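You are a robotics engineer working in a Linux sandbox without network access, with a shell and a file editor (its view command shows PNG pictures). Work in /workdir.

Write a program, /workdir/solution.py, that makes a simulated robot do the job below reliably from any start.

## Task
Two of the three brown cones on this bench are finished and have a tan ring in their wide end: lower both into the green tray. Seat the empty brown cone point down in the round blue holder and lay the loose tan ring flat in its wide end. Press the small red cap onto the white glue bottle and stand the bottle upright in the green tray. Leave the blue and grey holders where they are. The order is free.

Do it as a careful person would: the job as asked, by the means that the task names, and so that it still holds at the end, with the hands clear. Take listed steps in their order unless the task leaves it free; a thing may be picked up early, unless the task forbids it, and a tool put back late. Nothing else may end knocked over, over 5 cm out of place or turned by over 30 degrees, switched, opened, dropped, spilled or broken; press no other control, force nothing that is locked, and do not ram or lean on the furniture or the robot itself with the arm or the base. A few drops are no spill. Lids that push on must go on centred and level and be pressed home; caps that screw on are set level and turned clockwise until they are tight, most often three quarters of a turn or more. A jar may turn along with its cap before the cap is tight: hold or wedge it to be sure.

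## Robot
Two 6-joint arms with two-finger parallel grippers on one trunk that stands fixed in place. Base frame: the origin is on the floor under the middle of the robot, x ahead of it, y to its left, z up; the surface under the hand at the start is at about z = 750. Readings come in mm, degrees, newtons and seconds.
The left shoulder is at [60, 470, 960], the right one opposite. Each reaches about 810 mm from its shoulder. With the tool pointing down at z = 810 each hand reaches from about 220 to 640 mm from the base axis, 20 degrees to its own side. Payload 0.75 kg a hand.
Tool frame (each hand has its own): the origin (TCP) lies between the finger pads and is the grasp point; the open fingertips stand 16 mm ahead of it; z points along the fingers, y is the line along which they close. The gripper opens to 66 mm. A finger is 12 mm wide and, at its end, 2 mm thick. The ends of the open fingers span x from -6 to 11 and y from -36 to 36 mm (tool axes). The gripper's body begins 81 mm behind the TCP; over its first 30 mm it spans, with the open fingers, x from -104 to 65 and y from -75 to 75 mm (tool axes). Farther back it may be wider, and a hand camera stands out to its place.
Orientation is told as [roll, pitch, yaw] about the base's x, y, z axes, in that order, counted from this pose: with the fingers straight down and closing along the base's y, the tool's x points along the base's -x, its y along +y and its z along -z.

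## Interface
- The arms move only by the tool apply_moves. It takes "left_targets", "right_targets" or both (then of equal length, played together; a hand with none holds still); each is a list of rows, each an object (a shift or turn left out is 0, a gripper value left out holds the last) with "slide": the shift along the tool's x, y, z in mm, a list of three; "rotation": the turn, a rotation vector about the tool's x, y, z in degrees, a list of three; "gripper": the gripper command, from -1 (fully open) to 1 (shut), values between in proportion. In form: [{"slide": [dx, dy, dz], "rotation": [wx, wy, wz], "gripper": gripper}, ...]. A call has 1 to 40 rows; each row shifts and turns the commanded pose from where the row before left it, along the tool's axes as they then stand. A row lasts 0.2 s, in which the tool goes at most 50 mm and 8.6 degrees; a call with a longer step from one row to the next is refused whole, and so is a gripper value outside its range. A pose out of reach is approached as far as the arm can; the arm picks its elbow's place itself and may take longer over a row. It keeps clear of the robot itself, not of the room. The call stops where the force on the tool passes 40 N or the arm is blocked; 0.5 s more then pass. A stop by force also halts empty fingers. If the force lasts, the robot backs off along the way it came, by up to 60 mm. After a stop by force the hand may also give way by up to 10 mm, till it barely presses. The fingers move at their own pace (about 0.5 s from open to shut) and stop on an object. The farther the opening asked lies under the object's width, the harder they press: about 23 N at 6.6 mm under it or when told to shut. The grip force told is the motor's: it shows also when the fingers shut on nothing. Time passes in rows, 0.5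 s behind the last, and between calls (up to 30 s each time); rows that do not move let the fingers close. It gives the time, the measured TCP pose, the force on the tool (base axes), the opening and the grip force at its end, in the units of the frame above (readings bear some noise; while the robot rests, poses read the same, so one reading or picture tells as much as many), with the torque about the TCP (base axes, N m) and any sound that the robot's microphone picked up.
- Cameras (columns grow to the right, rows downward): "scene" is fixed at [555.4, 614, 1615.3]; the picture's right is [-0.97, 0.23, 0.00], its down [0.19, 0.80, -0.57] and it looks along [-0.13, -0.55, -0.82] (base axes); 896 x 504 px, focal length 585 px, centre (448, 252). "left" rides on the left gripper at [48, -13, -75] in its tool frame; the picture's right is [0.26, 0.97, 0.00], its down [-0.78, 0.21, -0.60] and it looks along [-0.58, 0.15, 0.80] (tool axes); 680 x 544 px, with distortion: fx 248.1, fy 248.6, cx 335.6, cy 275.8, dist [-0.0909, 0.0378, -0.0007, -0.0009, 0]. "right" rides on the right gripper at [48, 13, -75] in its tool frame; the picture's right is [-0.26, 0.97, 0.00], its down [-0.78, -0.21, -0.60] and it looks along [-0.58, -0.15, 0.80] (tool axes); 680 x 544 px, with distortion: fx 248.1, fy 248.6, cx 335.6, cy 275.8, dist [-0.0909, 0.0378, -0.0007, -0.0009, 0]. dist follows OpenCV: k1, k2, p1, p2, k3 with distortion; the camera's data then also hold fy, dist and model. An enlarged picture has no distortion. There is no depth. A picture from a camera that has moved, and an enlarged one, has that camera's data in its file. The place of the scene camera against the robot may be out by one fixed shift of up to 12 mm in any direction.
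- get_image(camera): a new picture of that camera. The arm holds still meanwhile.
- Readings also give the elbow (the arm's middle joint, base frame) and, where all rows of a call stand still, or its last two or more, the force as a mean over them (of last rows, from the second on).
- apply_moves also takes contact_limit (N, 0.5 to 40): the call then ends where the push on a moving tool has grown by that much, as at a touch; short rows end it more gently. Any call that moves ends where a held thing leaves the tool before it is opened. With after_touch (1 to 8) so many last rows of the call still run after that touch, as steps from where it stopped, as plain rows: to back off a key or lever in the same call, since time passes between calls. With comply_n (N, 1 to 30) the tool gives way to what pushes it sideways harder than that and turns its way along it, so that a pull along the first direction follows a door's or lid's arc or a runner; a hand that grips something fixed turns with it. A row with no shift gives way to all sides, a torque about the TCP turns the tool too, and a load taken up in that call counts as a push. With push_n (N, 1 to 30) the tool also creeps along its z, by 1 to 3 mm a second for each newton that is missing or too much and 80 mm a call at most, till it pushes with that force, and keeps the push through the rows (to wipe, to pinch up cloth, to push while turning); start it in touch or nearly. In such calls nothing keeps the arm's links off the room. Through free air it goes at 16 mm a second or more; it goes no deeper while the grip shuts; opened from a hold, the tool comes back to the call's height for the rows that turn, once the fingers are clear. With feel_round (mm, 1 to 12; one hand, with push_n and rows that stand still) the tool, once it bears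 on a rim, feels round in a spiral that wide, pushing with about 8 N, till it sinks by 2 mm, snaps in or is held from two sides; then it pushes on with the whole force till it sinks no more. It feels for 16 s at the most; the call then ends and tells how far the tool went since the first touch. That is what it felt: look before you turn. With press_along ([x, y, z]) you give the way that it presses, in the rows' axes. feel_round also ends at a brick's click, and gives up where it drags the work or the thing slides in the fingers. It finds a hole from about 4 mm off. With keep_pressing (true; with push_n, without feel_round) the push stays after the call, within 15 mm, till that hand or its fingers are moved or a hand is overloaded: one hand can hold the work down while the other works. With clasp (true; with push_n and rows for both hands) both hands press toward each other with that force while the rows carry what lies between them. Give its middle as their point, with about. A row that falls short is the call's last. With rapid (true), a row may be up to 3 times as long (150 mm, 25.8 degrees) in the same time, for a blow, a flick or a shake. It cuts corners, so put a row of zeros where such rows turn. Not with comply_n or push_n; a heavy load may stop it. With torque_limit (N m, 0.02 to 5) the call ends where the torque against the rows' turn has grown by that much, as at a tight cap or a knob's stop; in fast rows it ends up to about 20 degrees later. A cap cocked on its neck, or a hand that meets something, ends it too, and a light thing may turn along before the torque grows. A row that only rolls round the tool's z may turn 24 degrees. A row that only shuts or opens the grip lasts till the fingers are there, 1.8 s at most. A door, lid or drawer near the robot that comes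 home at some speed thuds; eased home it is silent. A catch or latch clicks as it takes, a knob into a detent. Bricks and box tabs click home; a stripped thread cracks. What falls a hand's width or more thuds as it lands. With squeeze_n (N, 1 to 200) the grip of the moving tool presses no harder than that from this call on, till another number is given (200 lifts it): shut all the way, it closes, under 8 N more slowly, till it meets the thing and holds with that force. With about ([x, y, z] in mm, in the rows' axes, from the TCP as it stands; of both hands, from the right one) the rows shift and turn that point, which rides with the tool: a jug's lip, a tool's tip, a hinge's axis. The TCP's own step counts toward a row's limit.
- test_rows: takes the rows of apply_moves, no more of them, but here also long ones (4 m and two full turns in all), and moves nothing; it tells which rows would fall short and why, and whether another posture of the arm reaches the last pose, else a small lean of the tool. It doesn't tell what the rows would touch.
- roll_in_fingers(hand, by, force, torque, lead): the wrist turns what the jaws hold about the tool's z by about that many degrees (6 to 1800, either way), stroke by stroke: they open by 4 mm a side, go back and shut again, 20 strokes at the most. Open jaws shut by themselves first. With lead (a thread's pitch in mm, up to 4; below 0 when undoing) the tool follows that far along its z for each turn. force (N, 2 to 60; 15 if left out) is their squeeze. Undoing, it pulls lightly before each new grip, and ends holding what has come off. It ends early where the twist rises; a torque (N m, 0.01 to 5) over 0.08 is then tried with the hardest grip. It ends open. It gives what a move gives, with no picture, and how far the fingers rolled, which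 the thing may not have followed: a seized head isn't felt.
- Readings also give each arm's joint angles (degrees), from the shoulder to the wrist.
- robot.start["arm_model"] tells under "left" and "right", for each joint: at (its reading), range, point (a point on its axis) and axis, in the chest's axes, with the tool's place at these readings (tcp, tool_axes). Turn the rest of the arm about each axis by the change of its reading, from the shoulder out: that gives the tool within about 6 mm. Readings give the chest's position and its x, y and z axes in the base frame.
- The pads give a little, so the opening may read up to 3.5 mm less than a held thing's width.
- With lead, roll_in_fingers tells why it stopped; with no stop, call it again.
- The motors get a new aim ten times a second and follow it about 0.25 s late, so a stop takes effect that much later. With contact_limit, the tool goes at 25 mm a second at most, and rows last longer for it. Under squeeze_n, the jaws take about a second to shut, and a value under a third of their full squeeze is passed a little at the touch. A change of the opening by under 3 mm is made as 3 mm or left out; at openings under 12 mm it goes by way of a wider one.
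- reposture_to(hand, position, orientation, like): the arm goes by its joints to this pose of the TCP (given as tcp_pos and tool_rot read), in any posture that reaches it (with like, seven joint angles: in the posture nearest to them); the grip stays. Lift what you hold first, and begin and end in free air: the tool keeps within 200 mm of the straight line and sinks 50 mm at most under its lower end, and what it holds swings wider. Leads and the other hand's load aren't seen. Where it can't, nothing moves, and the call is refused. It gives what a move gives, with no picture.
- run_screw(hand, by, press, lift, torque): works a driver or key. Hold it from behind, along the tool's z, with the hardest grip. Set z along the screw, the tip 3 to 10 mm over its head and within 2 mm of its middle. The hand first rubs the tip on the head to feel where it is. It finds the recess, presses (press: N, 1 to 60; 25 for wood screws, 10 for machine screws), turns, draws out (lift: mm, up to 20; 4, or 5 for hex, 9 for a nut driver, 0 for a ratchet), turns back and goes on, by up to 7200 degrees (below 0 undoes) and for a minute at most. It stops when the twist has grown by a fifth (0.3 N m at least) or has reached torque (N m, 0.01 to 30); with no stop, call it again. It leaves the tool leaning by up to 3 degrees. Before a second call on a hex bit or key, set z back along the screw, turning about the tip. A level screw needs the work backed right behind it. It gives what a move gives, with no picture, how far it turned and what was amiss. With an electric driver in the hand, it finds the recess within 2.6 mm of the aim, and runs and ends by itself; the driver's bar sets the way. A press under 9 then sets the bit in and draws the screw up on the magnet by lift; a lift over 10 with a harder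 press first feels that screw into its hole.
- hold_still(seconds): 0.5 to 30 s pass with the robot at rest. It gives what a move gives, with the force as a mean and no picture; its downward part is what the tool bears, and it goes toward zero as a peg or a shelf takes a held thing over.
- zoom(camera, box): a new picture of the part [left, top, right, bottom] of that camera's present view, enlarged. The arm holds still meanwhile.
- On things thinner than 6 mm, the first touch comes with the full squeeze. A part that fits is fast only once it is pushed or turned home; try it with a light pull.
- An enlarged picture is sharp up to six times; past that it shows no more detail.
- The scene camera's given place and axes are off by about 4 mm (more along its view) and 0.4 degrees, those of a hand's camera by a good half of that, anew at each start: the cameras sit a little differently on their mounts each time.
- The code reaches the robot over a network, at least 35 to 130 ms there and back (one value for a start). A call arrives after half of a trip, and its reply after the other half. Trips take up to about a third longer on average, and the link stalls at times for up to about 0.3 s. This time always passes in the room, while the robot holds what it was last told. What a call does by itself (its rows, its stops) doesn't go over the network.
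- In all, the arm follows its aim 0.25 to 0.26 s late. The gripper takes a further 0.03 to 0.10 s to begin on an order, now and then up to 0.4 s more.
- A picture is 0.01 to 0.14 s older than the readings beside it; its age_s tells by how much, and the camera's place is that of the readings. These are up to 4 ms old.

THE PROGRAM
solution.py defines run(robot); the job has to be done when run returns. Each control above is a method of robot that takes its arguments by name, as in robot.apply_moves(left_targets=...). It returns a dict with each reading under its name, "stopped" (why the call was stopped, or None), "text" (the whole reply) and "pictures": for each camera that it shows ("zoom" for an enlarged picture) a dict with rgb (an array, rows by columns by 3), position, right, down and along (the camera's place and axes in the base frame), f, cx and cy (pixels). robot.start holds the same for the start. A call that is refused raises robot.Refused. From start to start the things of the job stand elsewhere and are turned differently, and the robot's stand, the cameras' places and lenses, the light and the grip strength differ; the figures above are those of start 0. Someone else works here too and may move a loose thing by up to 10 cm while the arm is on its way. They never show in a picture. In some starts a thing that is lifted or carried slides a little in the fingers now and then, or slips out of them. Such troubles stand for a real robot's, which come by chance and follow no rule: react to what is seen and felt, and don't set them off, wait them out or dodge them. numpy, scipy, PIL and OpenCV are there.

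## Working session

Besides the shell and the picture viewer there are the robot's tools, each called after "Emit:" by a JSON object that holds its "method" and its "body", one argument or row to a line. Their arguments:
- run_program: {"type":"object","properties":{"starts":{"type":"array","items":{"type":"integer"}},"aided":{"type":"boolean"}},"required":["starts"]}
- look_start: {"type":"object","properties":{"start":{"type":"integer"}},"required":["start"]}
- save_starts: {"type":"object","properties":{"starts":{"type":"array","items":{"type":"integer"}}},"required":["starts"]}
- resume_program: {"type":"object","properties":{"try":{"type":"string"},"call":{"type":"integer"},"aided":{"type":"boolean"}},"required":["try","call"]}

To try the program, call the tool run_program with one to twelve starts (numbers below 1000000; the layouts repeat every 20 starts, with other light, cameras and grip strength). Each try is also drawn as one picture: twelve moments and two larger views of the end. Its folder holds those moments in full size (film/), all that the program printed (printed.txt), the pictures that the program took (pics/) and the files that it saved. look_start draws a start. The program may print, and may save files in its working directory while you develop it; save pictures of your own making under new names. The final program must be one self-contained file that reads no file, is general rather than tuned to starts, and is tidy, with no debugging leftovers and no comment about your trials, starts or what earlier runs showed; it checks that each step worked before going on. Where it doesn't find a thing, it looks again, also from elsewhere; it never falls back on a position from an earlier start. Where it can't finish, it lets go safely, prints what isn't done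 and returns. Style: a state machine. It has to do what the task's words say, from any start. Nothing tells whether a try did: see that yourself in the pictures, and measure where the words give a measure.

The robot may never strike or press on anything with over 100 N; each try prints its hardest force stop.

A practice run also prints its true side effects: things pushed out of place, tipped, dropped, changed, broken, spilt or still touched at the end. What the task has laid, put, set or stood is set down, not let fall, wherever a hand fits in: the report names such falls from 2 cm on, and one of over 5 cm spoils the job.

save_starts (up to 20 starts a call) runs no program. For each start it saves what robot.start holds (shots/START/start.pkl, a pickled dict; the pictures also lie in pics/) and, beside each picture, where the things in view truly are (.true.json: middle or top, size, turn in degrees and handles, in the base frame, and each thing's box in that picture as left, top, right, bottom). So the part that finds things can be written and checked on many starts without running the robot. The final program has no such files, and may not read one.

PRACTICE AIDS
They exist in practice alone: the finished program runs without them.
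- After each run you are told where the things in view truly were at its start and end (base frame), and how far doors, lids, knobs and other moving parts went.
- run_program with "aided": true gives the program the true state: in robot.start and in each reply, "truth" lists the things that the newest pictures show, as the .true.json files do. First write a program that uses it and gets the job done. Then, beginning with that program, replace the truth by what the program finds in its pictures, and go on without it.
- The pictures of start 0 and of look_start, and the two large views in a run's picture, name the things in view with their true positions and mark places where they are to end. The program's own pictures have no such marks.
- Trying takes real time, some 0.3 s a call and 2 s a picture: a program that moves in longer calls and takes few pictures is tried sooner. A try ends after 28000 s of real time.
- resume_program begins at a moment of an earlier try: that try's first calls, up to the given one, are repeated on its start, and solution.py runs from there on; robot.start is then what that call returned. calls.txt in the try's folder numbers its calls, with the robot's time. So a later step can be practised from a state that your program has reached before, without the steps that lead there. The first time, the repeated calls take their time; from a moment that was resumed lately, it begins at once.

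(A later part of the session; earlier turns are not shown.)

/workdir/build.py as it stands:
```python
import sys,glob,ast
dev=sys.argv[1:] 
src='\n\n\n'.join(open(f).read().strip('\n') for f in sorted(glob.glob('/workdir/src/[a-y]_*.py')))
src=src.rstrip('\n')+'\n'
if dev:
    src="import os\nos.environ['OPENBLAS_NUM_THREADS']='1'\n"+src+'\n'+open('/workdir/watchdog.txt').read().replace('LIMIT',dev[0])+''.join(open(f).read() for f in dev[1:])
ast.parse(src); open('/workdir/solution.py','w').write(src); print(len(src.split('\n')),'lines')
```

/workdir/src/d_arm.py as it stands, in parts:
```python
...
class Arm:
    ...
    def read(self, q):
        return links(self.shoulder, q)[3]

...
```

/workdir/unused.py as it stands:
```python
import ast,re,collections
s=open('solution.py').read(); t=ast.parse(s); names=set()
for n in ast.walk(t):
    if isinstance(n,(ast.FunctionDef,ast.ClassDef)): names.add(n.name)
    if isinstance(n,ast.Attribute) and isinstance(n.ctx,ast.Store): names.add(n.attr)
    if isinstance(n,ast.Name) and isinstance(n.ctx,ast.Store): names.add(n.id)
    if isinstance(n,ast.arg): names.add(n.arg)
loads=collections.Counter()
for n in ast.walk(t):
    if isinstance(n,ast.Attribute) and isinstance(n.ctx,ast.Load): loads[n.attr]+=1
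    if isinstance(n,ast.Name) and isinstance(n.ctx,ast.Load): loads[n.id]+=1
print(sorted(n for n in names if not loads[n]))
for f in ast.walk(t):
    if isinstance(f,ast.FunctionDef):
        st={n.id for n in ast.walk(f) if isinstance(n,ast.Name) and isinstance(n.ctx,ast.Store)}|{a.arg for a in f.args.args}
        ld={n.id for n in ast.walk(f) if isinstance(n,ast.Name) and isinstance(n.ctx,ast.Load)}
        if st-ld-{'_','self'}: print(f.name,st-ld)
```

```bash
cd /workdir; python - <<'E'
import glob,re,collections
c=collections.Counter(); n=0; sl=collections.defaultdict(list)
for f in sorted(glob.glob('/workdir/runs/0[1-4]*/log.txt')):
    run=int(f.split('/')[3][:3]); s=int(f.split('start')[1].split('/')[0])
    txt=open(f).read()
    if 'FAULT' in txt or run in (32,33,34,35,36,37,38,39): continue
    n+=1; st=''
    for l in txt.split('\n'):
        if l.startswith('=='): st=' '.join(l.split(' call')[0].split()[1:])
        elif l.startswith('TROUBLE') and ('left' in l or 'not hold' in l): c[st]+=1; print(run,s,st,l[8:40])
        elif 'SLIDE' in l:
            v=[float(x) for x in re.findall(r'-?\d+\.?\d*',l)]
            if sum(x*x for x in v[:3])>36: sl[st.split(' ',1)[1]].append((run,s,v[:3],v[4]))
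print(n,c)
for k,v in sl.items(): print(k,v)
E
cat t54.py; cat rp.py | head -50
```

```text
10 0 carry ring stopped: stopped in row 17 (left
14 12 lower second cone stopped: stopped in row 6 (right
14 12 lower ring stopped: stopped in row 5 (left 
20 33 lower second cone stopped: stopped in row 8 (right
20 33 recover second cone stopped: stopped in row 1 (right
20 41 lower ring stopped: stopped in row 5 (left 
22 1108 carry second cone stopped: stopped in row 22 (righ
22 33 carry second cone stopped: stopped in row 5 (right
22 33 grip second cone stopped: stopped in row 7 (right
28 87 carry ring stopped: stopped in row 14 (left
29 100 carry ring stopped: stopped in row 13 (left
29 94 carry second cone stopped: stopped in row 19 (righ
29 98 carry first cone stopped: stopped in row 23 (righ
30 100 carry first cone stopped: stopped in row 39 (left
30 12 carry first cone stopped: stopped in row 6 (left 
30 12 carry first cone stopped: stopped in row 26 (left
30 94 carry first cone stopped: stopped in row 18 (left
30 94 grip first cone stopped: stopped in row 6 (right
30 98 lower first cone stopped: stopped in row 6 (right
30 98 carry second cone stopped: stopped in row 22 (righ
30 98 carry second cone stopped: stopped in row 18 (righ
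31 12 carry ring stopped: stopped in row 9 (left 
31 46 carry second cone stopped: stopped in row 18 (righ
31 46 carry second cone the fingers do not hold the seco
40 109 carry first cone stopped: stopped in row 14 (righ
40 113 carry first cone stopped: stopped in row 21 (righ
160 Counter({'carry second cone': 7, 'carry first cone': 7, 'carry ring': 4, 'lower second cone': 2, 'lower ring': 2, 'recover second cone': 1, 'grip second cone': 1, 'grip first cone': 1, 'lower first cone': 1})
bottle [(10, 0, [16.7, 0.0, 18.5], -5.8), (14, 19, [11.5, -0.4, 19.0], -0.3), (22, 55, [5.5, 0.0, 14.3], -0.4), (29, 93, [14.0, -0.0, 24.5], 0.5), (31, 12, [8.3, 0.2, 15.3], -1.2)]
ring [(12, 3, [-2.8, -0.1, 6.9], 0.7), (12, 4, [16.9, 0.0, 21.2], -2.2), (12, 4, [9.2, -0.0, 13.7], -0.9), (22, 12, [-3.1, 0.1, 8.7], -2.3), (31, 12, [-0.5, -0.1, 6.7], -2.6), (40, 105, [0.6, 0.1, 8.6], -3.6)]
first cone [(14, 18, [-9.3, 0.4, 0.4], 4.5), (14, 19, [-5.5, -0.3, -9.3], 6.9), (14, 19, [1.2, -1.0, 8.6], -0.9), (24, 63, [-6.6, -0.4, 0.6], 3.0), (25, 68, [-6.2, -0.5, -0.2], 3.3), (30, 12, [-3.9, 0.2, -9.8], 11.1), (30, 12, [4.0, 1.2, 7.3], -0.4), (30, 94, [10.8, -0.1, 11.2], 1.9), (31, 100, [-2.9, 0.3, -7.3], 5.0)]
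empty cone [(15, 39, [-0.7, -0.4, 10.0], 0.8), (20, 33, [-0.8, -0.9, 12.5], -0.2), (20, 35, [-6.1, 1.0, -1.0], 0.7), (25, 76, [-1.5, -0.6, 11.0], 0.5), (29, 102, [-0.7, -0.9, 13.4], 0.2), (31, 98, [0.1, -0.6, 10.3], 0.3), (42, 1168, [-2.0, -0.7, 10.4], 3.1), (42, 1186, [-0.1, -0.5, 8.0], 0.7)]
second cone [(20, 30, [-6.8, -0.5, 0.5], 5.4), (20, 33, [6.7, -0.6, -3.8], -4.3), (22, 33, [-5.1, -0.0, -3.5], 7.2), (22, 55, [2.2, 0.1, -6.8], 15.3), (24, 57, [-7.2, 0.7, -0.3], 5.0), (25, 77, [-7.2, 0.5, 3.3], 1.5), (29, 94, [1.7, 0.2, 6.3], -2.4), (30, 72, [4.4, 0.0, -4.3], 10.2)]
from rp import *
d=glob.glob(f'/workdir/runs/{int(sys.argv[1]):03d}_start{sys.argv[2]}')[0]; k=int(sys.argv[3]); w,v,st=load(d,k); t=w.things[sys.argv[4]]; tray=w.things['tray']
print(t.middle,bearing(t.T[:3,2]),tilt(t.T),[np.linalg.norm((t.middle-a.shoulder)[:2]).round() for a in w.arms.values()], np.abs(apply(inverse(tray.T)@t.T,CONE.points)).max(0))
for hold in holds_on(t):
  T,c=grips_on(t,hold)
  for a in w.arms.values():
    runs=np.stack([backed(T,hold.standoff),backed(T,37),T,shifted(T,60*UP)],1); q,aw=postures(a,runs); print(hold.opening,a.side,np.isfinite(aw).sum())
    around=Obstacles(w,a,[t]); lifting=Obstacles(w,a,[t],t); jaws = Part(*(apply(blade.local, blade.shape.points) for blade in a.blades(hold.opening)))
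    rows=[(min(jaws.gap(apply(inverse(T[i]),around.beside.data),10),around.room(a.hand(hold.opening),T[i])),i) for i in np.flatnonzero(np.isfinite(aw)&(T[:,2,2]<-0.2))]
    for g,i in sorted(rows)[::-1][:3]:
        print('  %d cost %.1f dip %.0f head %.0f'%(i,c[i]+aw[i],np.degrees(np.arcsin(-T[i,2,2])),bearing(T[i,:3,2])),'room %.1f'%g,'load %.1f'%lifting.room(load_of(w,t,closed_on(t,hold,T[i])),T[i]),[round(float(around.room([s],T[i])),1) for s in a.hand(hold.opening)])
from lib import *
import types,copy
class FakeRobot:
    Refused=Exception
    def __init__(s): s.start=pickle.load(open('/workdir/shots/0/start.pkl','rb'))
_W={}
def whites(d):
    if d not in _W:
        e=[x for x in sorted(glob.glob('/workdir/runs/*_'+d.split('_')[-1])) if os.path.exists(x+'/pics/000_scene.png')][0]
        _W[d]={c:bench_colour(np.ascontiguousarray(cv2.imread(f'{e}/pics/000_{c}.png')[...,::-1])) for c in ('scene','left','right')}
    return _W[d]
_BASE=[]
def load(d,k):
    """World and view as they were before look k."""
    st=pickle.load(open(f'{d}/s{k:03d}.pkl','rb'))
    if not _BASE: _BASE.append(FakeRobot())
    w=World.__new__(World); w.robot=_BASE[0]; w.belief=Belief(); w.things={}; w.sounds=[]; w.viewpoints=set()
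    w.arms={h:Arm(w.robot,h,Belief(),w.sounds) for h in ('left','right')}
    w.scene=Body(st['scene']); w.white=whites(d)
    for h,a in w.arms.items():
        x=st['arms'][h]; a.belief=w.belief; a.q=x['q']; a.errors=x['errors']; a.opening=x['opening']; a.T=a.true(a.q); a.camera.local=x['camera']
    for n,x in st['things'].items():
        t=w.things[n]=Thing(n,KINDS[n].shape,x['local']); t.witnesses=dict(x.get('wit') or {}) or x.get('wit') or {'a':x.get('trust',0),'b':x.get('trust',0)}
    def ref(r): return None if r is None else w.scene if r[0]=='scene' else w.arms[r[1]].camera if r[0]=='camera' else w.arms[r[1]] if r[0]=='arm' else w.things[r[1]]
    for n,x in st['things'].items(): w.things[n].carrier=ref(x['carrier'])
    for h,a in w.arms.items(): a.held=w.things.get(st['arms'][h]['held'])
    w.belief.covariance=st['cov']; w.belief.spans={ref(o):slice(a,b) for o,a,b in st['spans']}
    pic=dict(st['meta']); pic['rgb']=np.ascontiguousarray(cv2.imread(f'{d}/s{k:03d}.png')[...,::-1])
    return w,w.view(st['cam'],pic),st
TN={'brown':('finished cone','brown cone'),'tan':('tan ring',),'red':('glue bottle cap',),'white':('glue bottle',),'green':('green packing tray',),'blue':('cone holder',),'grey':('cone holder',)}
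def errors(w,st):
    """error of each thing against the truth, less the common offset"""
    e={}
    for n,t in w.things.items():
        c=[x for x in st['truth'] or [] if x['name'] in TN[t.shape.colour] and 'centre' in x]
        if c:
            x=min(c,key=lambda x:np.linalg.norm(t.middle-x['centre'])); e[n]=t.middle-x['centre']
    if not e: return e
    good=[v for v in e.values() if np.linalg.norm(v)<25]
    m=np.median(good,axis=0) if good else 0
    return {n:v-m for n,v in e.items()}
def looks(pattern):
    for d in sorted(sum((glob.glob('/workdir/runs/'+p) for p in pattern.split(',')),[])):
        for f in sorted(glob.glob(d+'/s[0-9]*.pkl')): yield d,int(f[-7:-4])
def advance(w,d,k):
    """The view of look k, with the arms moved on but the belief kept."""
    st=pickle.load(open(f'{d}/s{k:03d}.pkl','rb'))
    for h,a in w.arms.items():
        x=st['arms'][h]; a.take_pose(a.read(x['q']),x['q']); a.opening=x['opening']
    pic=dict(st['meta']); pic['rgb']=np.ascontiguousarray(cv2.imread(f'{d}/s{k:03d}.png')[...,::-1])
```

```bash
cd /workdir; python - <<'E'
import glob,re,collections
for f in sorted(glob.glob('/workdir/runs/0[1-4]*/log.txt')):
    run=int(f.split('/')[3][:3]); s=int(f.split('start')[1].split('/')[0])
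    txt=open(f).read()
    if 'FAULT' in txt or run in (32,33,34,35,36,37,38,39) or run<18: continue
    st=''; out=[]; slipped=False
    for l in txt.split('\n'):
        if l.startswith('=='): st=' '.join(l.split(' call')[0].split()[1:]); t=l.split(' t ')[-1].split()[0]
        elif l.startswith('TROUBLE'):
            if 'left' in l: break
            out.append('%s@%s: %s'%(st,t,l[8:45]))
    if out: print(run,s,out[:3])
E
```

```text
18 1108 ['lower first cone@61.0: the first cone has slid in the finger']
20 42 ['approach first cone@33.5: the first cone has moved', 'approach ring@308.0: the ring is gone']
20 43 ['approach first cone@44.1: the first cone has moved']
22 1108 ['carry second cone@94.8: the first cone has moved']
22 12 ['lower empty cone@285.0: the grey holder has moved']
22 55 ['lower second cone@108.6: the second cone has slid in the finge', 'approach ring@297.8: the ring has moved']
24 59 ['lower second cone@128.8: the second cone has slid in the finge']
24 61 ['approach ring@340.3: the ring has moved']
24 64 ['approach ring@326.7: the ring has moved']
24 66 ['approach ring@265.2: the ring has moved']
25 74 ['approach second cone@72.0: the second cone has moved']
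26 1180 ['approach ring@145.5: the ring has moved']
26 1191 ['approach ring@128.8: the ring has moved']
28 88 ['carry second cone@97.5: the first cone has moved', 'lower second cone@110.5: the first cone has moved']
28 91 ['approach ring@282.7: the ring has moved']
29 102 ['lower empty cone@263.4: the empty cone has slid in the finger']
29 99 ['lower second cone@138.1: the bottle has moved']
31 33 ['lower cap@170.6: the bottle has moved']
31 98 ['approach ring@271.2: the ring has moved']
40 106 ['approach ring@254.4: the ring has moved']
40 115 ['approach cap@155.9: the fingers do not get round the cap', 'approach cap@208.7: the fingers do not get round the cap', 'approach cap@253.1: the fingers do not get round the cap']
```

```bash
cd /workdir; python build.py; python unused.py; awk 'length>120' solution.py; grep -n -i -E 'debug|trial run|start [0-9]|TODO|open\(|pickle|import os' solution.py; python -m pyflakes solution.py 2>&1 | head; cp solution.py clean_v4.py; rm -rf src_v4; cp -r src src_v4
```

```text
2054 lines
['_']
python3.13: No module named pyflakes
```

Emit:
{"method": "run_program", "body": {
  "starts": [116,117,118,119,120,121,122,123,124,125,126,127]
}}

```text
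start 116: the program ran to its end; ended at 332 s after 200 calls; force stops 0; side effects: none; picture: runs/043_start116/film.png
truly, at the start (base frame, mm): finished cone middle [405.0, 48.0, 804.0], turned -90.0 degrees; green packing tray middle [620.0, -102.0, 775.0], turned -90.0 degrees; finished cone middle [450.0, -292.0, 804.0], turned -90.0 degrees; brown cone middle [589.0, 148.0, 799.0], turned 6.0 degrees; blue cone holder top [405.0, 48.0, 755.0], turned -90.0 degrees; tan ring middle [461.0, 285.0, 758.0], turned -58.0 degrees; glue bottle middle [406.0, -200.0, 804.0], turned -148.0 degrees; green packing tray top [620.0, -102.0, 754.0], turned -90.0 degrees; cone holder middle [405.0, 48.0, 776.0], turned -90.0 degrees; cone holder middle [450.0, -292.0, 776.0], turned -90.0 degrees; glue bottle cap middle [400.0, -130.0, 767.0], turned -90.0 degrees
truly, at the end (base frame, mm): finished cone middle [577.0, -60.0, 772.0], turned 59.0 degrees; green packing tray middle [620.0, -102.0, 775.0], turned -90.0 degrees; finished cone middle [597.0, -146.0, 772.0], turned -179.0 degrees; brown cone middle [405.0, 47.0, 804.0], turned -30.0 degrees; blue cone holder top [405.0, 47.0, 755.0], turned -90.0 degrees; tan ring middle [405.0, 46.0, 845.0], turned -90.0 degrees; glue bottle middle [521.0, -162.0, 808.0], turned -137.0 degrees; green packing tray top [620.0, -102.0, 754.0], turned -90.0 degrees; cone holder middle [450.0, -292.0, 776.0], turned -90.0 degrees; glue bottle cap middle [521.0, -162.0, 849.0], turned 8.0 degrees; cone holder middle [405.0, 47.0, 776.0], turned -90.0 degrees
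The job is done.

start 117: the program ran to its end; ended at 345 s after 196 calls; force stops 0; side effects: none; picture: runs/043_start117/film.png
truly, at the start (base frame, mm): finished cone middle [355.0, 166.0, 804.0], turned -90.0 degrees; green packing tray middle [570.0, 16.0, 775.0], turned -90.0 degrees; finished cone middle [400.0, -174.0, 804.0], turned -90.0 degrees; brown cone middle [630.0, 207.0, 799.0], turned -105.0 degrees; blue cone holder top [355.0, 166.0, 755.0], turned -90.0 degrees; tan ring middle [518.0, 274.0, 758.0], turned 171.0 degrees; glue bottle middle [362.0, -62.0, 804.0], turned 133.0 degrees; green packing tray top [570.0, 16.0, 754.0], turned -90.0 degrees; cone holder middle [400.0, -174.0, 776.0], turned -90.0 degrees; glue bottle cap middle [350.0, 70.0, 767.0], turned -90.0 degrees; cone holder middle [355.0, 166.0, 776.0], turned -90.0 degrees; marker pen middle [650.0, -234.0, 759.0], turned -90.0 degrees
truly, at the end (base frame, mm): finished cone middle [550.0, 35.0, 772.0], turned 29.0 degrees; green packing tray middle [570.0, 16.0, 775.0], turned -90.0 degrees; finished cone middle [508.0, -25.0, 772.0], turned 151.0 degrees; brown cone middle [355.0, 166.0, 804.0], turned -150.0 degrees; blue cone holder top [355.0, 166.0, 755.0], turned -90.0 degrees; tan ring middle [355.0, 166.0, 845.0], turned 150.0 degrees; glue bottle middle [609.0, -63.0, 808.0], turned -148.0 degrees; green packing tray top [570.0, 16.0, 754.0], turned -90.0 degrees; cone holder middle [355.0, 166.0, 776.0], turned -90.0 degrees; cone holder middle [399.0, -175.0, 776.0], turned -90.0 degrees
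truly, parts that move: drill chuck turns from 0 (shut) to 360 (open) degrees: 0 at the start, 0 to 0 on the way, 0 at the end
The job is done.

start 118: the program ran to its end; ended at 340 s after 200 calls; force stops 0; side effects: none; picture: runs/043_start118/film.png
truly, at the start (base frame, mm): finished cone middle [374.0, 50.0, 804.0], turned -90.0 degrees; green packing tray middle [589.0, -100.0, 775.0], turned -90.0 degrees; finished cone middle [419.0, -290.0, 804.0], turned -90.0 degrees; brown cone middle [525.0, 157.0, 799.0], turned -128.0 degrees; blue cone holder top [374.0, 50.0, 755.0], turned -90.0 degrees; tan ring middle [416.0, 296.0, 758.0], turned 102.0 degrees; glue bottle middle [378.0, -125.0, 804.0], turned 121.0 degrees; green packing tray top [589.0, -100.0, 754.0], turned -90.0 degrees; cone holder middle [374.0, 50.0, 776.0], turned -90.0 degrees; glue bottle cap middle [400.0, -180.0, 767.0], turned -90.0 degrees; cone holder middle [419.0, -290.0, 776.0], turned -90.0 degrees
truly, at the end (base frame, mm): finished cone middle [563.0, -65.0, 772.0], turned 46.0 degrees; green packing tray middle [589.0, -100.0, 775.0], turned -90.0 degrees; finished cone middle [630.0, -125.0, 772.0], turned -180.0 degrees; brown cone middle [374.0, 50.0, 804.0], turned 150.0 degrees; blue cone holder top [374.0, 50.0, 755.0], turned -90.0 degrees; tan ring middle [374.0, 49.0, 845.0], turned 90.0 degrees; glue bottle middle [489.0, -160.0, 808.0], turned 108.0 degrees; green packing tray top [589.0, -100.0, 754.0], turned -90.0 degrees; cone holder middle [418.0, -289.0, 776.0], turned -90.0 degrees; glue bottle cap middle [489.0, -160.0, 849.0], turned -106.0 degrees; cone holder middle [374.0, 50.0, 776.0], turned -90.0 degrees
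The job is done.

start 119: the program ran to its end; ended at 342 s after 192 calls; force stops 0; side effects: none; picture: runs/043_start119/film.png
truly, at the start (base frame, mm): finished cone middle [405.0, 65.0, 804.0], turned -90.0 degrees; green packing tray middle [620.0, -85.0, 775.0], turned -90.0 degrees; finished cone middle [450.0, -275.0, 804.0], turned -90.0 degrees; brown cone middle [674.0, 119.0, 799.0], turned -122.0 degrees; blue cone holder top [405.0, 65.0, 755.0], turned -90.0 degrees; tan ring middle [509.0, 225.0, 758.0], turned -170.0 degrees; glue bottle middle [380.0, -59.0, 804.0], turned -46.0 degrees; green packing tray top [620.0, -85.0, 754.0], turned -90.0 degrees; glue bottle cap middle [400.0, -130.0, 767.0], turned -90.0 degrees; cone holder middle [450.0, -275.0, 776.0], turned -90.0 degrees; cone holder middle [405.0, 65.0, 776.0], turned -90.0 degrees
truly, at the end (base frame, mm): finished cone middle [596.0, -48.0, 772.0], turned 46.0 degrees; green packing tray middle [620.0, -85.0, 775.0], turned -90.0 degrees; finished cone middle [599.0, -129.0, 772.0], turned -180.0 degrees; brown cone middle [405.0, 65.0, 804.0], turned 150.0 degrees; blue cone holder top [405.0, 65.0, 755.0], turned -90.0 degrees; tan ring middle [405.0, 65.0, 845.0], turned -150.0 degrees; glue bottle middle [520.0, -104.0, 808.0], turned -84.0 degrees; green packing tray top [620.0, -85.0, 754.0], turned -90.0 degrees; cone holder middle [449.0, -276.0, 776.0], turned -90.0 degrees; cone holder middle [405.0, 65.0, 776.0], turned -90.0 degrees; glue bottle cap middle [520.0, -104.0, 849.0], turned -133.0 degrees
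The job is done.

start 120: the program ran to its end; ended at 393 s after 219 calls; force stops 0; side effects: finished cone was dropped, not set down; picture: runs/043_start120/film.png
truly, at the start (base frame, mm): finished cone middle [405.0, 243.0, 804.0], turned -90.0 degrees; green packing tray middle [620.0, 93.0, 775.0], turned -90.0 degrees; finished cone middle [450.0, -97.0, 804.0], turned -90.0 degrees; brown cone middle [636.0, 342.0, 799.0], turned -152.0 degrees; blue cone holder top [405.0, 243.0, 755.0], turned -90.0 degrees; tan ring middle [374.0, 381.0, 758.0], turned -14.0 degrees; glue bottle middle [395.0, -4.0, 804.0], turned 101.0 degrees; green packing tray top [620.0, 93.0, 754.0], turned -90.0 degrees; cone holder middle [450.0, -97.0, 776.0], turned -90.0 degrees; glue bottle cap middle [400.0, -180.0, 767.0], turned -90.0 degrees; cone holder middle [405.0, 243.0, 776.0], turned -90.0 degrees; marker pen middle [700.0, -157.0, 759.0], turned -90.0 degrees
truly, at the end (base frame, mm): finished cone middle [634.0, 92.0, 772.0], turned 96.0 degrees; green packing tray middle [619.0, 94.0, 775.0], turned -90.0 degrees; finished cone middle [559.0, 122.0, 772.0], turned -179.0 degrees; brown cone middle [405.0, 243.0, 804.0], turned -150.0 degrees; blue cone holder top [405.0, 243.0, 755.0], turned -90.0 degrees; tan ring middle [405.0, 243.0, 845.0], turned -30.0 degrees; glue bottle middle [520.0, 53.0, 808.0], turned 128.0 degrees; green packing tray top [619.0, 94.0, 754.0], turned -90.0 degrees; cone holder middle [405.0, 243.0, 776.0], turned -90.0 degrees; cone holder middle [450.0, -97.0, 776.0], turned -90.0 degrees; glue bottle cap middle [520.0, 53.0, 849.0], turned -74.0 degrees
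carry: stopped: stopped in row 40 (left hand): the held thing left the tool; the commanded pose is now the measured one
Not done: the first cone fell into its place

start 121: the program ran to its end; ended at 340 s after 195 calls; force stops 0; side effects: none; picture: runs/043_start121/film.png
truly, at the start (base frame, mm): finished cone middle [355.0, 148.0, 804.0], turned -90.0 degrees; green packing tray middle [570.0, -2.0, 775.0], turned -90.0 degrees; finished cone middle [400.0, -192.0, 804.0], turned -90.0 degrees; brown cone middle [610.0, 248.0, 799.0], turned 164.0 degrees; blue cone holder top [355.0, 148.0, 755.0], turned -90.0 degrees; tan ring middle [399.0, 305.0, 758.0], turned -82.0 degrees; glue bottle middle [335.0, -43.0, 804.0], turned 91.0 degrees; green packing tray top [570.0, -2.0, 754.0], turned -90.0 degrees; cone holder middle [400.0, -192.0, 776.0], turned -90.0 degrees; glue bottle cap middle [350.0, 70.0, 767.0], turned -90.0 degrees; cone holder middle [355.0, 148.0, 776.0], turned -90.0 degrees; marker pen middle [650.0, -252.0, 759.0], turned -90.0 degrees
truly, at the end (base frame, mm): finished cone middle [549.0, 18.0, 772.0], turned 28.0 degrees; green packing tray middle [570.0, -2.0, 775.0], turned -90.0 degrees; finished cone middle [511.0, -44.0, 772.0], turned 179.0 degrees; brown cone middle [355.0, 148.0, 804.0], turned 90.0 degrees; blue cone holder top [355.0, 148.0, 755.0], turned -90.0 degrees; tan ring middle [355.0, 147.0, 845.0], turned -90.0 degrees; glue bottle middle [610.0, -83.0, 808.0], turned 46.0 degrees; green packing tray top [570.0, -2.0, 754.0], turned -90.0 degrees; cone holder middle [355.0, 148.0, 776.0], turned -90.0 degrees; cone holder middle [399.0, -192.0, 776.0], turned -90.0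 degrees
truly, parts that move: drill quill slides from 0 (shut) to 46 (open) mm: -0 at the start, -0 to -0 on the way, -0 at the end; drill chuck turns from 0 (shut) to 360 (open) degrees: 0 at the start, 0 to 0 on the way, 0 at the end
The job is done.

start 122: the program ran to its end; ended at 375 s after 223 calls; force stops 0; side effects: none; picture: runs/043_start122/film.png
truly, at the start (base frame, mm): finished cone middle [375.0, 50.0, 804.0], turned -90.0 degrees; green packing tray middle [590.0, -100.0, 775.0], turned -90.0 degrees; finished cone middle [420.0, -290.0, 804.0], turned -90.0 degrees; brown cone middle [661.0, 100.0, 799.0], turned -93.0 degrees; blue cone holder top [375.0, 50.0, 755.0], turned -90.0 degrees; tan ring middle [419.0, 186.0, 758.0], turned -63.0 degrees; glue bottle middle [406.0, -74.0, 804.0], turned -22.0 degrees; green packing tray top [590.0, -100.0, 754.0], turned -90.0 degrees; cone holder middle [375.0, 50.0, 776.0], turned -90.0 degrees; glue bottle cap middle [400.0, -180.0, 767.0], turned -90.0 degrees; cone holder middle [420.0, -290.0, 776.0], turned -90.0 degrees
truly, at the end (base frame, mm): finished cone middle [559.0, -75.0, 772.0], turned 1.0 degrees; green packing tray middle [590.0, -100.0, 775.0], turned -90.0 degrees; finished cone middle [632.0, -138.0, 772.0], turned 167.0 degrees; brown cone middle [375.0, 56.0, 804.0], turned -150.0 degrees; blue cone holder top [375.0, 56.0, 755.0], turned -90.0 degrees; tan ring middle [375.0, 56.0, 845.0], turned -30.0 degrees; glue bottle middle [489.0, -160.0, 808.0], turned -39.0 degrees; green packing tray top [590.0, -100.0, 754.0], turned -90.0 degrees; cone holder middle [419.0, -290.0, 776.0], turned -90.0 degrees; glue bottle cap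 middle [489.0, -160.0, 849.0], turned -79.0 degrees; cone holder middle [375.0, 56.0, 776.0], turned -90.0 degrees
lower: the first cone has slid in the fingers
The job is done.

start 123: the program ran to its end; ended at 328 s after 185 calls; force stops 0; side effects: none; picture: runs/043_start123/film.png
truly, at the start (base frame, mm): finished cone middle [405.0, 16.0, 804.0], turned -90.0 degrees; green packing tray middle [620.0, -134.0, 775.0], turned -90.0 degrees; finished cone middle [450.0, -324.0, 804.0], turned -90.0 degrees; brown cone middle [497.0, 139.0, 799.0], turned -68.0 degrees; blue cone holder top [405.0, 16.0, 755.0], turned -90.0 degrees; tan ring middle [384.0, 232.0, 758.0], turned 37.0 degrees; glue bottle middle [400.0, -219.0, 804.0], turned -179.0 degrees; green packing tray top [620.0, -134.0, 754.0], turned -90.0 degrees; glue bottle cap middle [400.0, -80.0, 767.0], turned -90.0 degrees; cone holder middle [450.0, -324.0, 776.0], turned -90.0 degrees; cone holder middle [405.0, 16.0, 776.0], turned -90.0 degrees
truly, at the end (base frame, mm): finished cone middle [597.0, -100.0, 772.0], turned 44.0 degrees; green packing tray middle [620.0, -134.0, 775.0], turned -90.0 degrees; finished cone middle [602.0, -178.0, 772.0], turned -180.0 degrees; brown cone middle [405.0, 15.0, 804.0], turned -150.0 degrees; blue cone holder top [405.0, 15.0, 755.0], turned -90.0 degrees; tan ring middle [405.0, 14.0, 845.0], turned 150.0 degrees; glue bottle middle [519.0, -214.0, 808.0], turned -180.0 degrees; green packing tray top [620.0, -134.0, 754.0], turned -90.0 degrees; glue bottle cap middle [519.0, -214.0, 849.0], turned -95.0 degrees; cone holder middle [449.0, -325.0, 776.0], turned -90.0 degrees; cone holder middle [405.0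, 15.0, 776.0], turned -90.0 degrees
The job is done.

start 124: the program ran to its end; ended at 333 s after 190 calls; force stops 0; side effects: none; picture: runs/043_start124/film.png
truly, at the start (base frame, mm): finished cone middle [405.0, -87.0, 804.0], turned -90.0 degrees; green packing tray middle [649.0, -215.0, 775.0], turned 178.0 degrees; finished cone middle [450.0, -427.0, 804.0], turned -90.0 degrees; brown cone middle [568.0, 49.0, 799.0], turned -82.0 degrees; blue cone holder top [405.0, -87.0, 755.0], turned -90.0 degrees; tan ring middle [421.0, 118.0, 758.0], turned -143.0 degrees; glue bottle middle [400.0, -315.0, 804.0], turned -90.0 degrees; green packing tray top [649.0, -215.0, 754.0], turned 178.0 degrees; cone holder middle [405.0, -87.0, 776.0], turned -90.0 degrees; glue bottle cap middle [400.0, -180.0, 767.0], turned -90.0 degrees; cone holder middle [450.0, -427.0, 776.0], turned -90.0 degrees
truly, at the end (base frame, mm): finished cone middle [646.0, -179.0, 772.0], turned -179.0 degrees; green packing tray middle [649.0, -215.0, 775.0], turned 178.0 degrees; finished cone middle [623.0, -280.0, 772.0], turned 47.0 degrees; brown cone middle [404.0, -88.0, 804.0], turned -150.0 degrees; blue cone holder top [404.0, -88.0, 755.0], turned -90.0 degrees; tan ring middle [404.0, -88.0, 845.0], turned 150.0 degrees; glue bottle middle [571.0, -113.0, 808.0], turned 76.0 degrees; green packing tray top [649.0, -215.0, 754.0], turned 178.0 degrees; cone holder middle [404.0, -88.0, 776.0], turned -90.0 degrees; cone holder middle [449.0, -427.0, 776.0], turned -90.0 degrees; glue bottle cap middle [571.0, -113.0, 849.0], turned 74.0 degrees
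lower: the bottle has moved
The job is done.

start 125: the program ran to its end; ended at 369 s after 211 calls; force stops 0; side effects: none; picture: runs/043_start125/film.png
truly, at the start (base frame, mm): finished cone middle [405.0, 17.0, 804.0], turned -90.0 degrees; green packing tray middle [629.0, -96.0, 775.0], turned 91.0 degrees; finished cone middle [450.0, -323.0, 804.0], turned -90.0 degrees; brown cone middle [634.0, 114.0, 799.0], turned -46.0 degrees; blue cone holder top [405.0, 17.0, 755.0], turned -90.0 degrees; tan ring middle [444.0, 261.0, 758.0], turned 122.0 degrees; glue bottle middle [422.0, -131.0, 804.0], turned 122.0 degrees; green packing tray top [629.0, -96.0, 754.0], turned 91.0 degrees; cone holder middle [405.0, 17.0, 776.0], turned -90.0 degrees; glue bottle cap middle [400.0, -180.0, 767.0], turned -90.0 degrees; cone holder middle [450.0, -323.0, 776.0], turned -90.0 degrees
truly, at the end (base frame, mm): finished cone middle [608.0, -65.0, 772.0], turned 44.0 degrees; green packing tray middle [629.0, -96.0, 775.0], turned 91.0 degrees; finished cone middle [561.0, -170.0, 772.0], turned 16.0 degrees; brown cone middle [405.0, 16.0, 804.0], turned -90.0 degrees; blue cone holder top [405.0, 16.0, 755.0], turned -90.0 degrees; tan ring middle [404.0, 16.0, 846.0], turned 90.0 degrees; glue bottle middle [670.0, -176.0, 808.0], turned -163.0 degrees; green packing tray top [629.0, -96.0, 754.0], turned 91.0 degrees; cone holder middle [449.0, -323.0, 776.0], turned -90.0 degrees; cone holder middle [405.0, 16.0, 776.0], turned -90.0 degrees
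approach: the empty cone has moved
The job is done.

start 126: the program ran to its end; ended at 372 s after 207 calls; force stops 0; side effects: none; picture: runs/043_start126/film.png
truly, at the start (base frame, mm): finished cone middle [405.0, 82.0, 804.0], turned -90.0 degrees; green packing tray middle [620.0, -53.0, 775.0], turned 93.0 degrees; finished cone middle [450.0, -258.0, 804.0], turned -90.0 degrees; brown cone middle [623.0, 177.0, 799.0], turned -112.0 degrees; blue cone holder top [405.0, 82.0, 755.0], turned -90.0 degrees; tan ring middle [422.0, 302.0, 758.0], turned 133.0 degrees; glue bottle middle [384.0, -118.0, 804.0], turned -94.0 degrees; green packing tray top [620.0, -53.0, 754.0], turned 93.0 degrees; cone holder middle [405.0, 82.0, 776.0], turned -90.0 degrees; glue bottle cap middle [400.0, -180.0, 767.0], turned -90.0 degrees; cone holder middle [450.0, -258.0, 776.0], turned -90.0 degrees
truly, at the end (base frame, mm): finished cone middle [647.0, -55.0, 772.0], turned -172.0 degrees; green packing tray middle [619.0, -53.0, 775.0], turned 93.0 degrees; finished cone middle [559.0, -95.0, 772.0], turned 68.0 degrees; brown cone middle [405.0, 81.0, 804.0], turned -150.0 degrees; blue cone holder top [405.0, 81.0, 755.0], turned -90.0 degrees; tan ring middle [405.0, 81.0, 845.0], turned -30.0 degrees; glue bottle middle [517.0, 2.0, 808.0], turned -132.0 degrees; green packing tray top [619.0, -53.0, 754.0], turned 93.0 degrees; cone holder middle [405.0, 81.0, 776.0], turned -90.0 degrees; cone holder middle [450.0, -258.0, 776.0], turned -90.0 degrees; glue bottle cap middle [517.0, 2.0, 849.0], turned -144.0 degrees
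The job is done.

start 127: the program ran to its end; ended at 335 s after 205 calls; force stops 0; side effects: none; picture: runs/043_start127/film.png
truly, at the start (base frame, mm): finished cone middle [405.0, 23.0, 804.0], turned -90.0 degrees; green packing tray middle [620.0, -127.0, 775.0], turned -90.0 degrees; finished cone middle [450.0, -317.0, 804.0], turned -90.0 degrees; brown cone middle [598.0, 111.0, 799.0], turned 97.0 degrees; blue cone holder top [405.0, 23.0, 755.0], turned -90.0 degrees; tan ring middle [481.0, 235.0, 758.0], turned -14.0 degrees; glue bottle middle [424.0, -154.0, 804.0], turned -108.0 degrees; green packing tray top [620.0, -127.0, 754.0], turned -90.0 degrees; cone holder middle [405.0, 23.0, 776.0], turned -90.0 degrees; cone holder middle [450.0, -317.0, 776.0], turned -90.0 degrees; glue bottle cap middle [400.0, -80.0, 767.0], turned -90.0 degrees
truly, at the end (base frame, mm): finished cone middle [595.0, -95.0, 772.0], turned 44.0 degrees; green packing tray middle [620.0, -127.0, 775.0], turned -90.0 degrees; finished cone middle [598.0, -172.0, 772.0], turned -179.0 degrees; brown cone middle [405.0, 22.0, 804.0], turned 30.0 degrees; blue cone holder top [405.0, 22.0, 755.0], turned -90.0 degrees; tan ring middle [405.0, 21.0, 845.0], turned -30.0 degrees; glue bottle middle [520.0, -187.0, 808.0], turned -118.0 degrees; green packing tray top [620.0, -127.0, 754.0], turned -90.0 degrees; glue bottle cap middle [520.0, -187.0, 849.0], turned -32.0 degrees; cone holder middle [450.0, -317.0, 776.0], turned -90.0 degrees; cone holder middle [405.0, 22.0, 776.0], turned -90.0 degrees
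The job is done.
```

View /workdir/runs/043_start120/film.png

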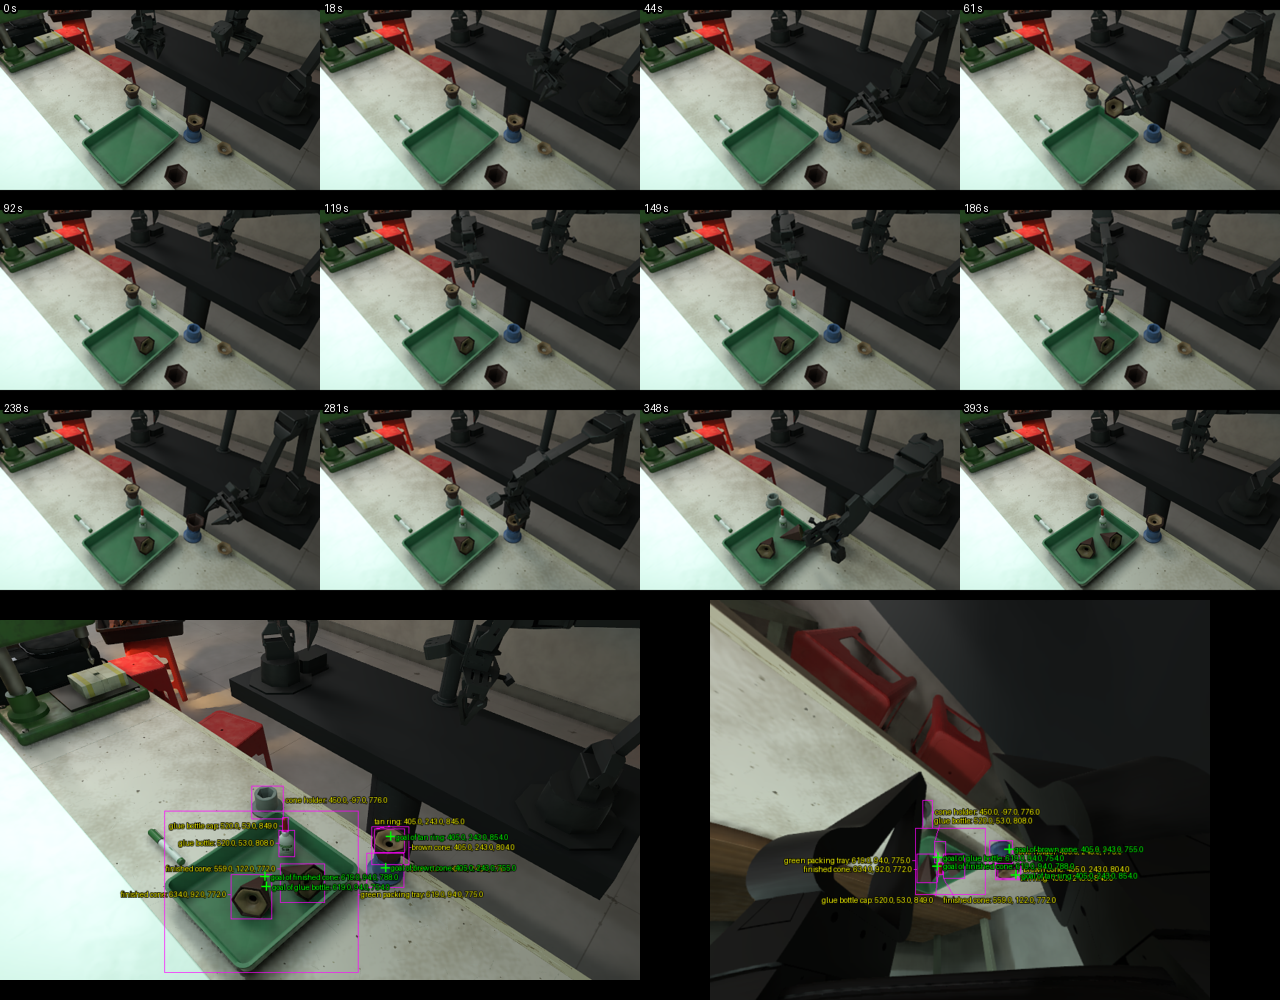

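```bash
cd /workdir; cat t53.py; cat lib.py | head -30; cat dev_resume.py dev_case.py; awk '{print $1,$2,$4}' runs/043_start120/calls.txt | sed -n 1,70p | tr '\n' ';'
```

```text
"""coverage of cones that came to rest in the tray, often against a wall"""
from t52 import *
def cases(s,n=12):
    rng=np.random.default_rng(s); w=fresh(s); tray=w.things['tray']; t=w.things['second cone']; t.handled=True
    if s%2:
        f=w.things['first cone']; way=plan_transfer(w,f,tray)
        if way: p=plan_place(w,way.arm,f,tray,way.hold,closed_on(f,way.hold,f.T@way.pose)); f.local=tray.T@p.pose; w.settle(f)
    cloud=cKDTree(np.vstack([apply(o.T,o.shape.cloud) for o in w.apart_from(t) if o is not tray])); k=0
    def over(T): return (np.abs(apply(inverse(tray.T)@T,CONE.points))[:,:2]-TRAY_FLOOR[:2]-1).max()
    while k<n:
        p=tray.position+[rng.normal()*60-35,rng.normal()*70,4]; h=rng.uniform(0,360); mode=rng.random()
        if mode<0.25: h=rng.integers(4)*90+rng.choice([-20.1,20.1])
        T=shifted(resting(CONE,CONE_LYING,[h])[0],p)
        if over(T)>40: continue
        d=unit((tray.position-p)*[1,1,0])
        for _ in range(60):
            if over(T)<=0: break
            T=shifted(T,d)
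        if over(T)>0: continue
        if mode<0.55:
            d=level(round(h/90)*90+90*np.sign(wrap(h,90))*-1) if mode<0.25 else level(rng.uniform(0,360))
            for m in range(70):
                if over(shifted(T,d))>0: break
                T=shifted(T,d)
            else: continue
        if cloud.query(apply(T,CONE.cloud))[0].min()<3: continue
        t.carrier=None; t.local=T; k+=1
        yield w,t,tray,-over(T)
def one(s):
    out=[]
    for w,t,tray,gap in cases(s):
        way=plan_transfer(w,t,tray); out.append((s,gap,*(t.middle-tray.position)[:2],bearing(t.T[:3,2]),way.cost if way else np.inf,min(np.linalg.norm((t.middle-a.shoulder)[:2]) for a in w.arms.values())))
    return out
def report(R):
    c=R[:,5]; wall=R[:,1]<3
    for n,m in (('all',c==c),('wall',wall),('free',~wall),('near<640',R[:,6]<640),('640-700',(R[:,6]>=640)&(R[:,6]<700)),('far',R[:,6]>=700)):
        print(n,m.sum(),'<40: %.2f  <100: %.2f  any: %.2f'%tuple((c[m]<x).mean() for x in (40,100,1e9)))
if __name__=='__main__':
    if len(sys.argv)>1: exec(open(sys.argv[1]).read())
    t0=time.time()
    with mp.Pool(2) as p: R=np.array(sum(p.map(one,range(20)),[]))
    report(R); np.save('cov.npy',R); print(time.time()-t0)
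import os
os.environ['OPENBLAS_NUM_THREADS']='1'; os.environ['OMP_NUM_THREADS']='1'
import glob,json,pickle,time,sys
for _f in sorted(glob.glob('/workdir/src/[a-y]_*.py')):
    exec(compile(open(_f).read(),_f,'exec'))
np.set_printoptions(precision=2,suppress=True,linewidth=190)
def loadpic(p):
    c=json.load(open(p+'.json')); c['rgb']=np.ascontiguousarray(cv2.imread(p+'.png')[...,::-1]); return c
def draw(view,things,others=(),s=1):
    im=cv2.resize((255*(view.rgb/255.)**0.7).astype(np.uint8),None,fx=s,fy=s,interpolation=cv2.INTER_CUBIC)
    for t in things:
        o=Outline(view,t,list(things)+list(others)+view.blinds)
        if o.count<1: continue
        off,w=o.measure(4)
        for uv,d,ww in zip(o.uv,off,w):
            col=(0,255,0) if ww>0.4 and abs(d)<1.5 else (255,0,255)
            x,y=np.round((uv+0.5)*s-0.5).astype(int); im[max(y,0):y+2,max(x,0):x+2]=col
    return im
def truth_things(s):
    th={}
    for c in ['scene','left','right']:
        for t in json.load(open(f'/workdir/shots/{s%20}/pics/000_{c}.true.json'))['things']:
            th[(t['name'],tuple(t.get('centre',t.get('top'))))]=t
    out={}; by=[t['top'][1] for t in th.values() if t['name']=='blue cone holder'][0]
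    for t in th.values():
        if 'centre' not in t: continue
        n={'finished cone':('cone',CONE),'brown cone':('empty cone',CONE),'green packing tray':('tray',TRAY),'tan ring':('ring',RING),'glue bottle':('bottle',BOTTLE),'glue bottle cap':('cap',CAP)}.get(t['name'])
        if n is None: continue
        T=pose([*t['centre'][:2],t['foot_top_z'][0]],rot_z(t['yaw'])); name=n[0]
        if name=='cone':


def run(robot):
    import json
    d,k,handled,extra=RESUME
    st=pickle.load(open(f'{d}/s{k:03d}.pkl','rb'))
    rob=_Rob(robot); start=dict(robot.start); start['pictures']={}
    for c in ('scene','left','right'):
        p=json.load(open(f'{d}/pics/000_{c}.json')); p['rgb']=np.ascontiguousarray(cv2.imread(f'{d}/pics/000_{c}.png')[...,::-1]); start['pictures'][c]=p
    rob.start=start; job=Job(rob); _LAST['job']=job; w=job.world; w.scene.local=st['scene']; job.calibrated=True
    for h,a in w.arms.items():
        x=st['arms'][h]; a.errors=x['errors']; a.T=a.true(a.q); a.camera.local=x['camera']
    for n,x in st['things'].items():
        t=w.things[n]=Thing(n,KINDS[n].shape,x['local']); t.witnesses=dict(x['wit']); t.handled=n in handled; t.tan_seen=[float(n!='empty cone')]
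    def ref(r): return None if r is None else w.scene if r[0]=='scene' else w.arms[r[1]].camera if r[0]=='camera' else w.arms[r[1]] if r[0]=='arm' else w.things[r[1]]
    for n,x in st['things'].items(): w.things[n].carrier=ref(x['carrier'])
    w.belief.covariance=st['cov']; w.belief.spans={ref(o):slice(a,b) for o,a,b in st['spans']}
    exec(extra); job.run()

import os
RESUME={94:('/workdir/runs/029_start94',17,['first cone','second cone'],"job.fallen.add(CONE); job.laid.append(w.things['first cone'].middle); w.things['second cone'].witnesses={}\nfor n in STEPS:\n    if n!='second cone': job.attempts[n]=99"),
46:('/workdir/runs/031_start46',15,['first cone','second cone'],"job.fallen.add(CONE); job.laid.append(w.things['first cone'].middle); w.things['second cone'].witnesses={}\nfor n in STEPS:\n    if n!='second cone': job.attempts[n]=99")}[int(re.search(r'start(\d+)',os.getcwd())[1])]
1 0.8 reposture_to;2 5.4 apply_moves;3 6.2 reposture_to;4 12.0 apply_moves;5 12.2 get_image;6 17.8 apply_moves;7 17.8 get_image;8 22.6 apply_moves;9 25.8 apply_moves;10 25.9 get_image;11 26.3 zoom;12 29.1 apply_moves;13 29.1 get_image;14 31.3 apply_moves;15 34.3 apply_moves;16 38.4 apply_moves;17 39.6 reposture_to;18 43.6 apply_moves;19 43.7 get_image;20 46.2 apply_moves;21 47.8 apply_moves;22 47.9 get_image;23 50.2 apply_moves;24 51.8 apply_moves;25 51.9 get_image;26 53.9 apply_moves;27 56.3 apply_moves;28 56.4 get_image;29 56.7 zoom;30 61.4 apply_moves;31 62.6 reposture_to;32 67.0 apply_moves;33 67.0 get_image;34 67.3 zoom;35 69.0 apply_moves;36 70.6 apply_moves;37 73.0 apply_moves;38 73.1 get_image;39 73.3 zoom;40 75.3 apply_moves;41 76.9 apply_moves;42 77.9 apply_moves;43 81.0 apply_moves;44 81.1 get_image;45 83.2 apply_moves;46 91.9 apply_moves;47 94.9 apply_moves;48 99.1 apply_moves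;49 99.2 get_image;50 101.6 apply_moves;51 103.2 apply_moves;52 104.8 apply_moves;53 106.4 apply_moves;54 106.5 get_image;55 108.6 apply_moves;56 110.2 apply_moves;57 110.3 get_image;58 111.6 apply_moves;59 113.8 apply_moves;60 113.9 get_image;61 114.2 zoom;62 119.0 apply_moves;63 119.0 get_image;64 120.9 apply_moves;65 122.9 apply_moves;66 124.5 apply_moves;67 126.1 apply_moves;68 127.7 apply_moves;69 129.3 apply_moves;70 129.3 get_image;
```

```bash
cd /workdir; awk '{print $1,$2,$4}' runs/043_start120/calls.txt | sed -n 165,220p | tr '\n' ';'; echo; python - <<'E'
import glob
fs=sorted(glob.glob('/workdir/runs/043_start120/pics/*.png'))
print([f.split('/')[-1] for f in fs[-26:]])
from PIL import Image, ImageDraw
fs=fs[-22:][:20]
W=Image.new('RGB',(400*4,260*5))
for k,f in enumerate(fs):
    i=Image.open(f); i=i.crop((0,0,680,440)) if i.width==680 else i
    i=i.resize((400,260),Image.LANCZOS); ImageDraw.Draw(i).text((3,3),f.split('/')[-1],fill=(255,255,0)); W.paste(i,((k%4)*400,(k//4)*260))
W.save('/workdir/pics/m.png')
E
```

```text
165 283.4 get_image;166 287.6 apply_moves;167 293.4 apply_moves;168 293.5 get_image;169 295.9 apply_moves;170 296.0 get_image;171 298.3 apply_moves;172 299.9 apply_moves;173 301.5 apply_moves;174 301.6 get_image;175 303.1 apply_moves;176 305.6 apply_moves;177 305.7 get_image;178 306.0 zoom;179 316.1 apply_moves;180 317.1 apply_moves;181 318.5 apply_moves;182 319.5 apply_moves;183 320.3 reposture_to;184 328.9 apply_moves;185 329.0 get_image;186 331.5 zoom;187 336.0 apply_moves;188 336.1 get_image;189 340.6 apply_moves;190 347.6 apply_moves;191 347.7 get_image;192 349.9 apply_moves;193 351.5 apply_moves;194 353.1 apply_moves;195 353.2 get_image;196 355.3 apply_moves;197 355.4 get_image;198 356.7 apply_moves;199 359.1 apply_moves;200 359.2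 get_image;201 359.4 zoom;202 367.1 apply_moves;203 367.1 get_image;204 367.4 zoom;205 369.1 apply_moves;206 370.7 apply_moves;207 373.1 apply_moves;208 373.2 get_image;209 373.5 zoom;210 375.8 apply_moves;211 377.0 apply_moves;212 379.6 apply_moves;213 379.7 get_image;214 385.2 apply_moves;215 385.2 get_image;216 388.8 apply_moves;217 388.9 get_image;218 393.3 apply_moves;219 393.4 get_image;
['181_left.png', '182_zoom.png', '185_left.png', '190_left.png', '198_left.png', '201_left.png', '204_left.png', '208_left.png', '211_left.png', '212_zoom.png', '220_scene.png', '221_zoom.png', '223_left.png', '227_left.png', '231_left.png', '233_left.png', '236_left.png', '237_zoom.png', '240_left.png', '241_zoom.png', '245_left.png', '246_zoom.png', '250_left.png', '252_left.png', '255_left.png', '257_scene.png']
```

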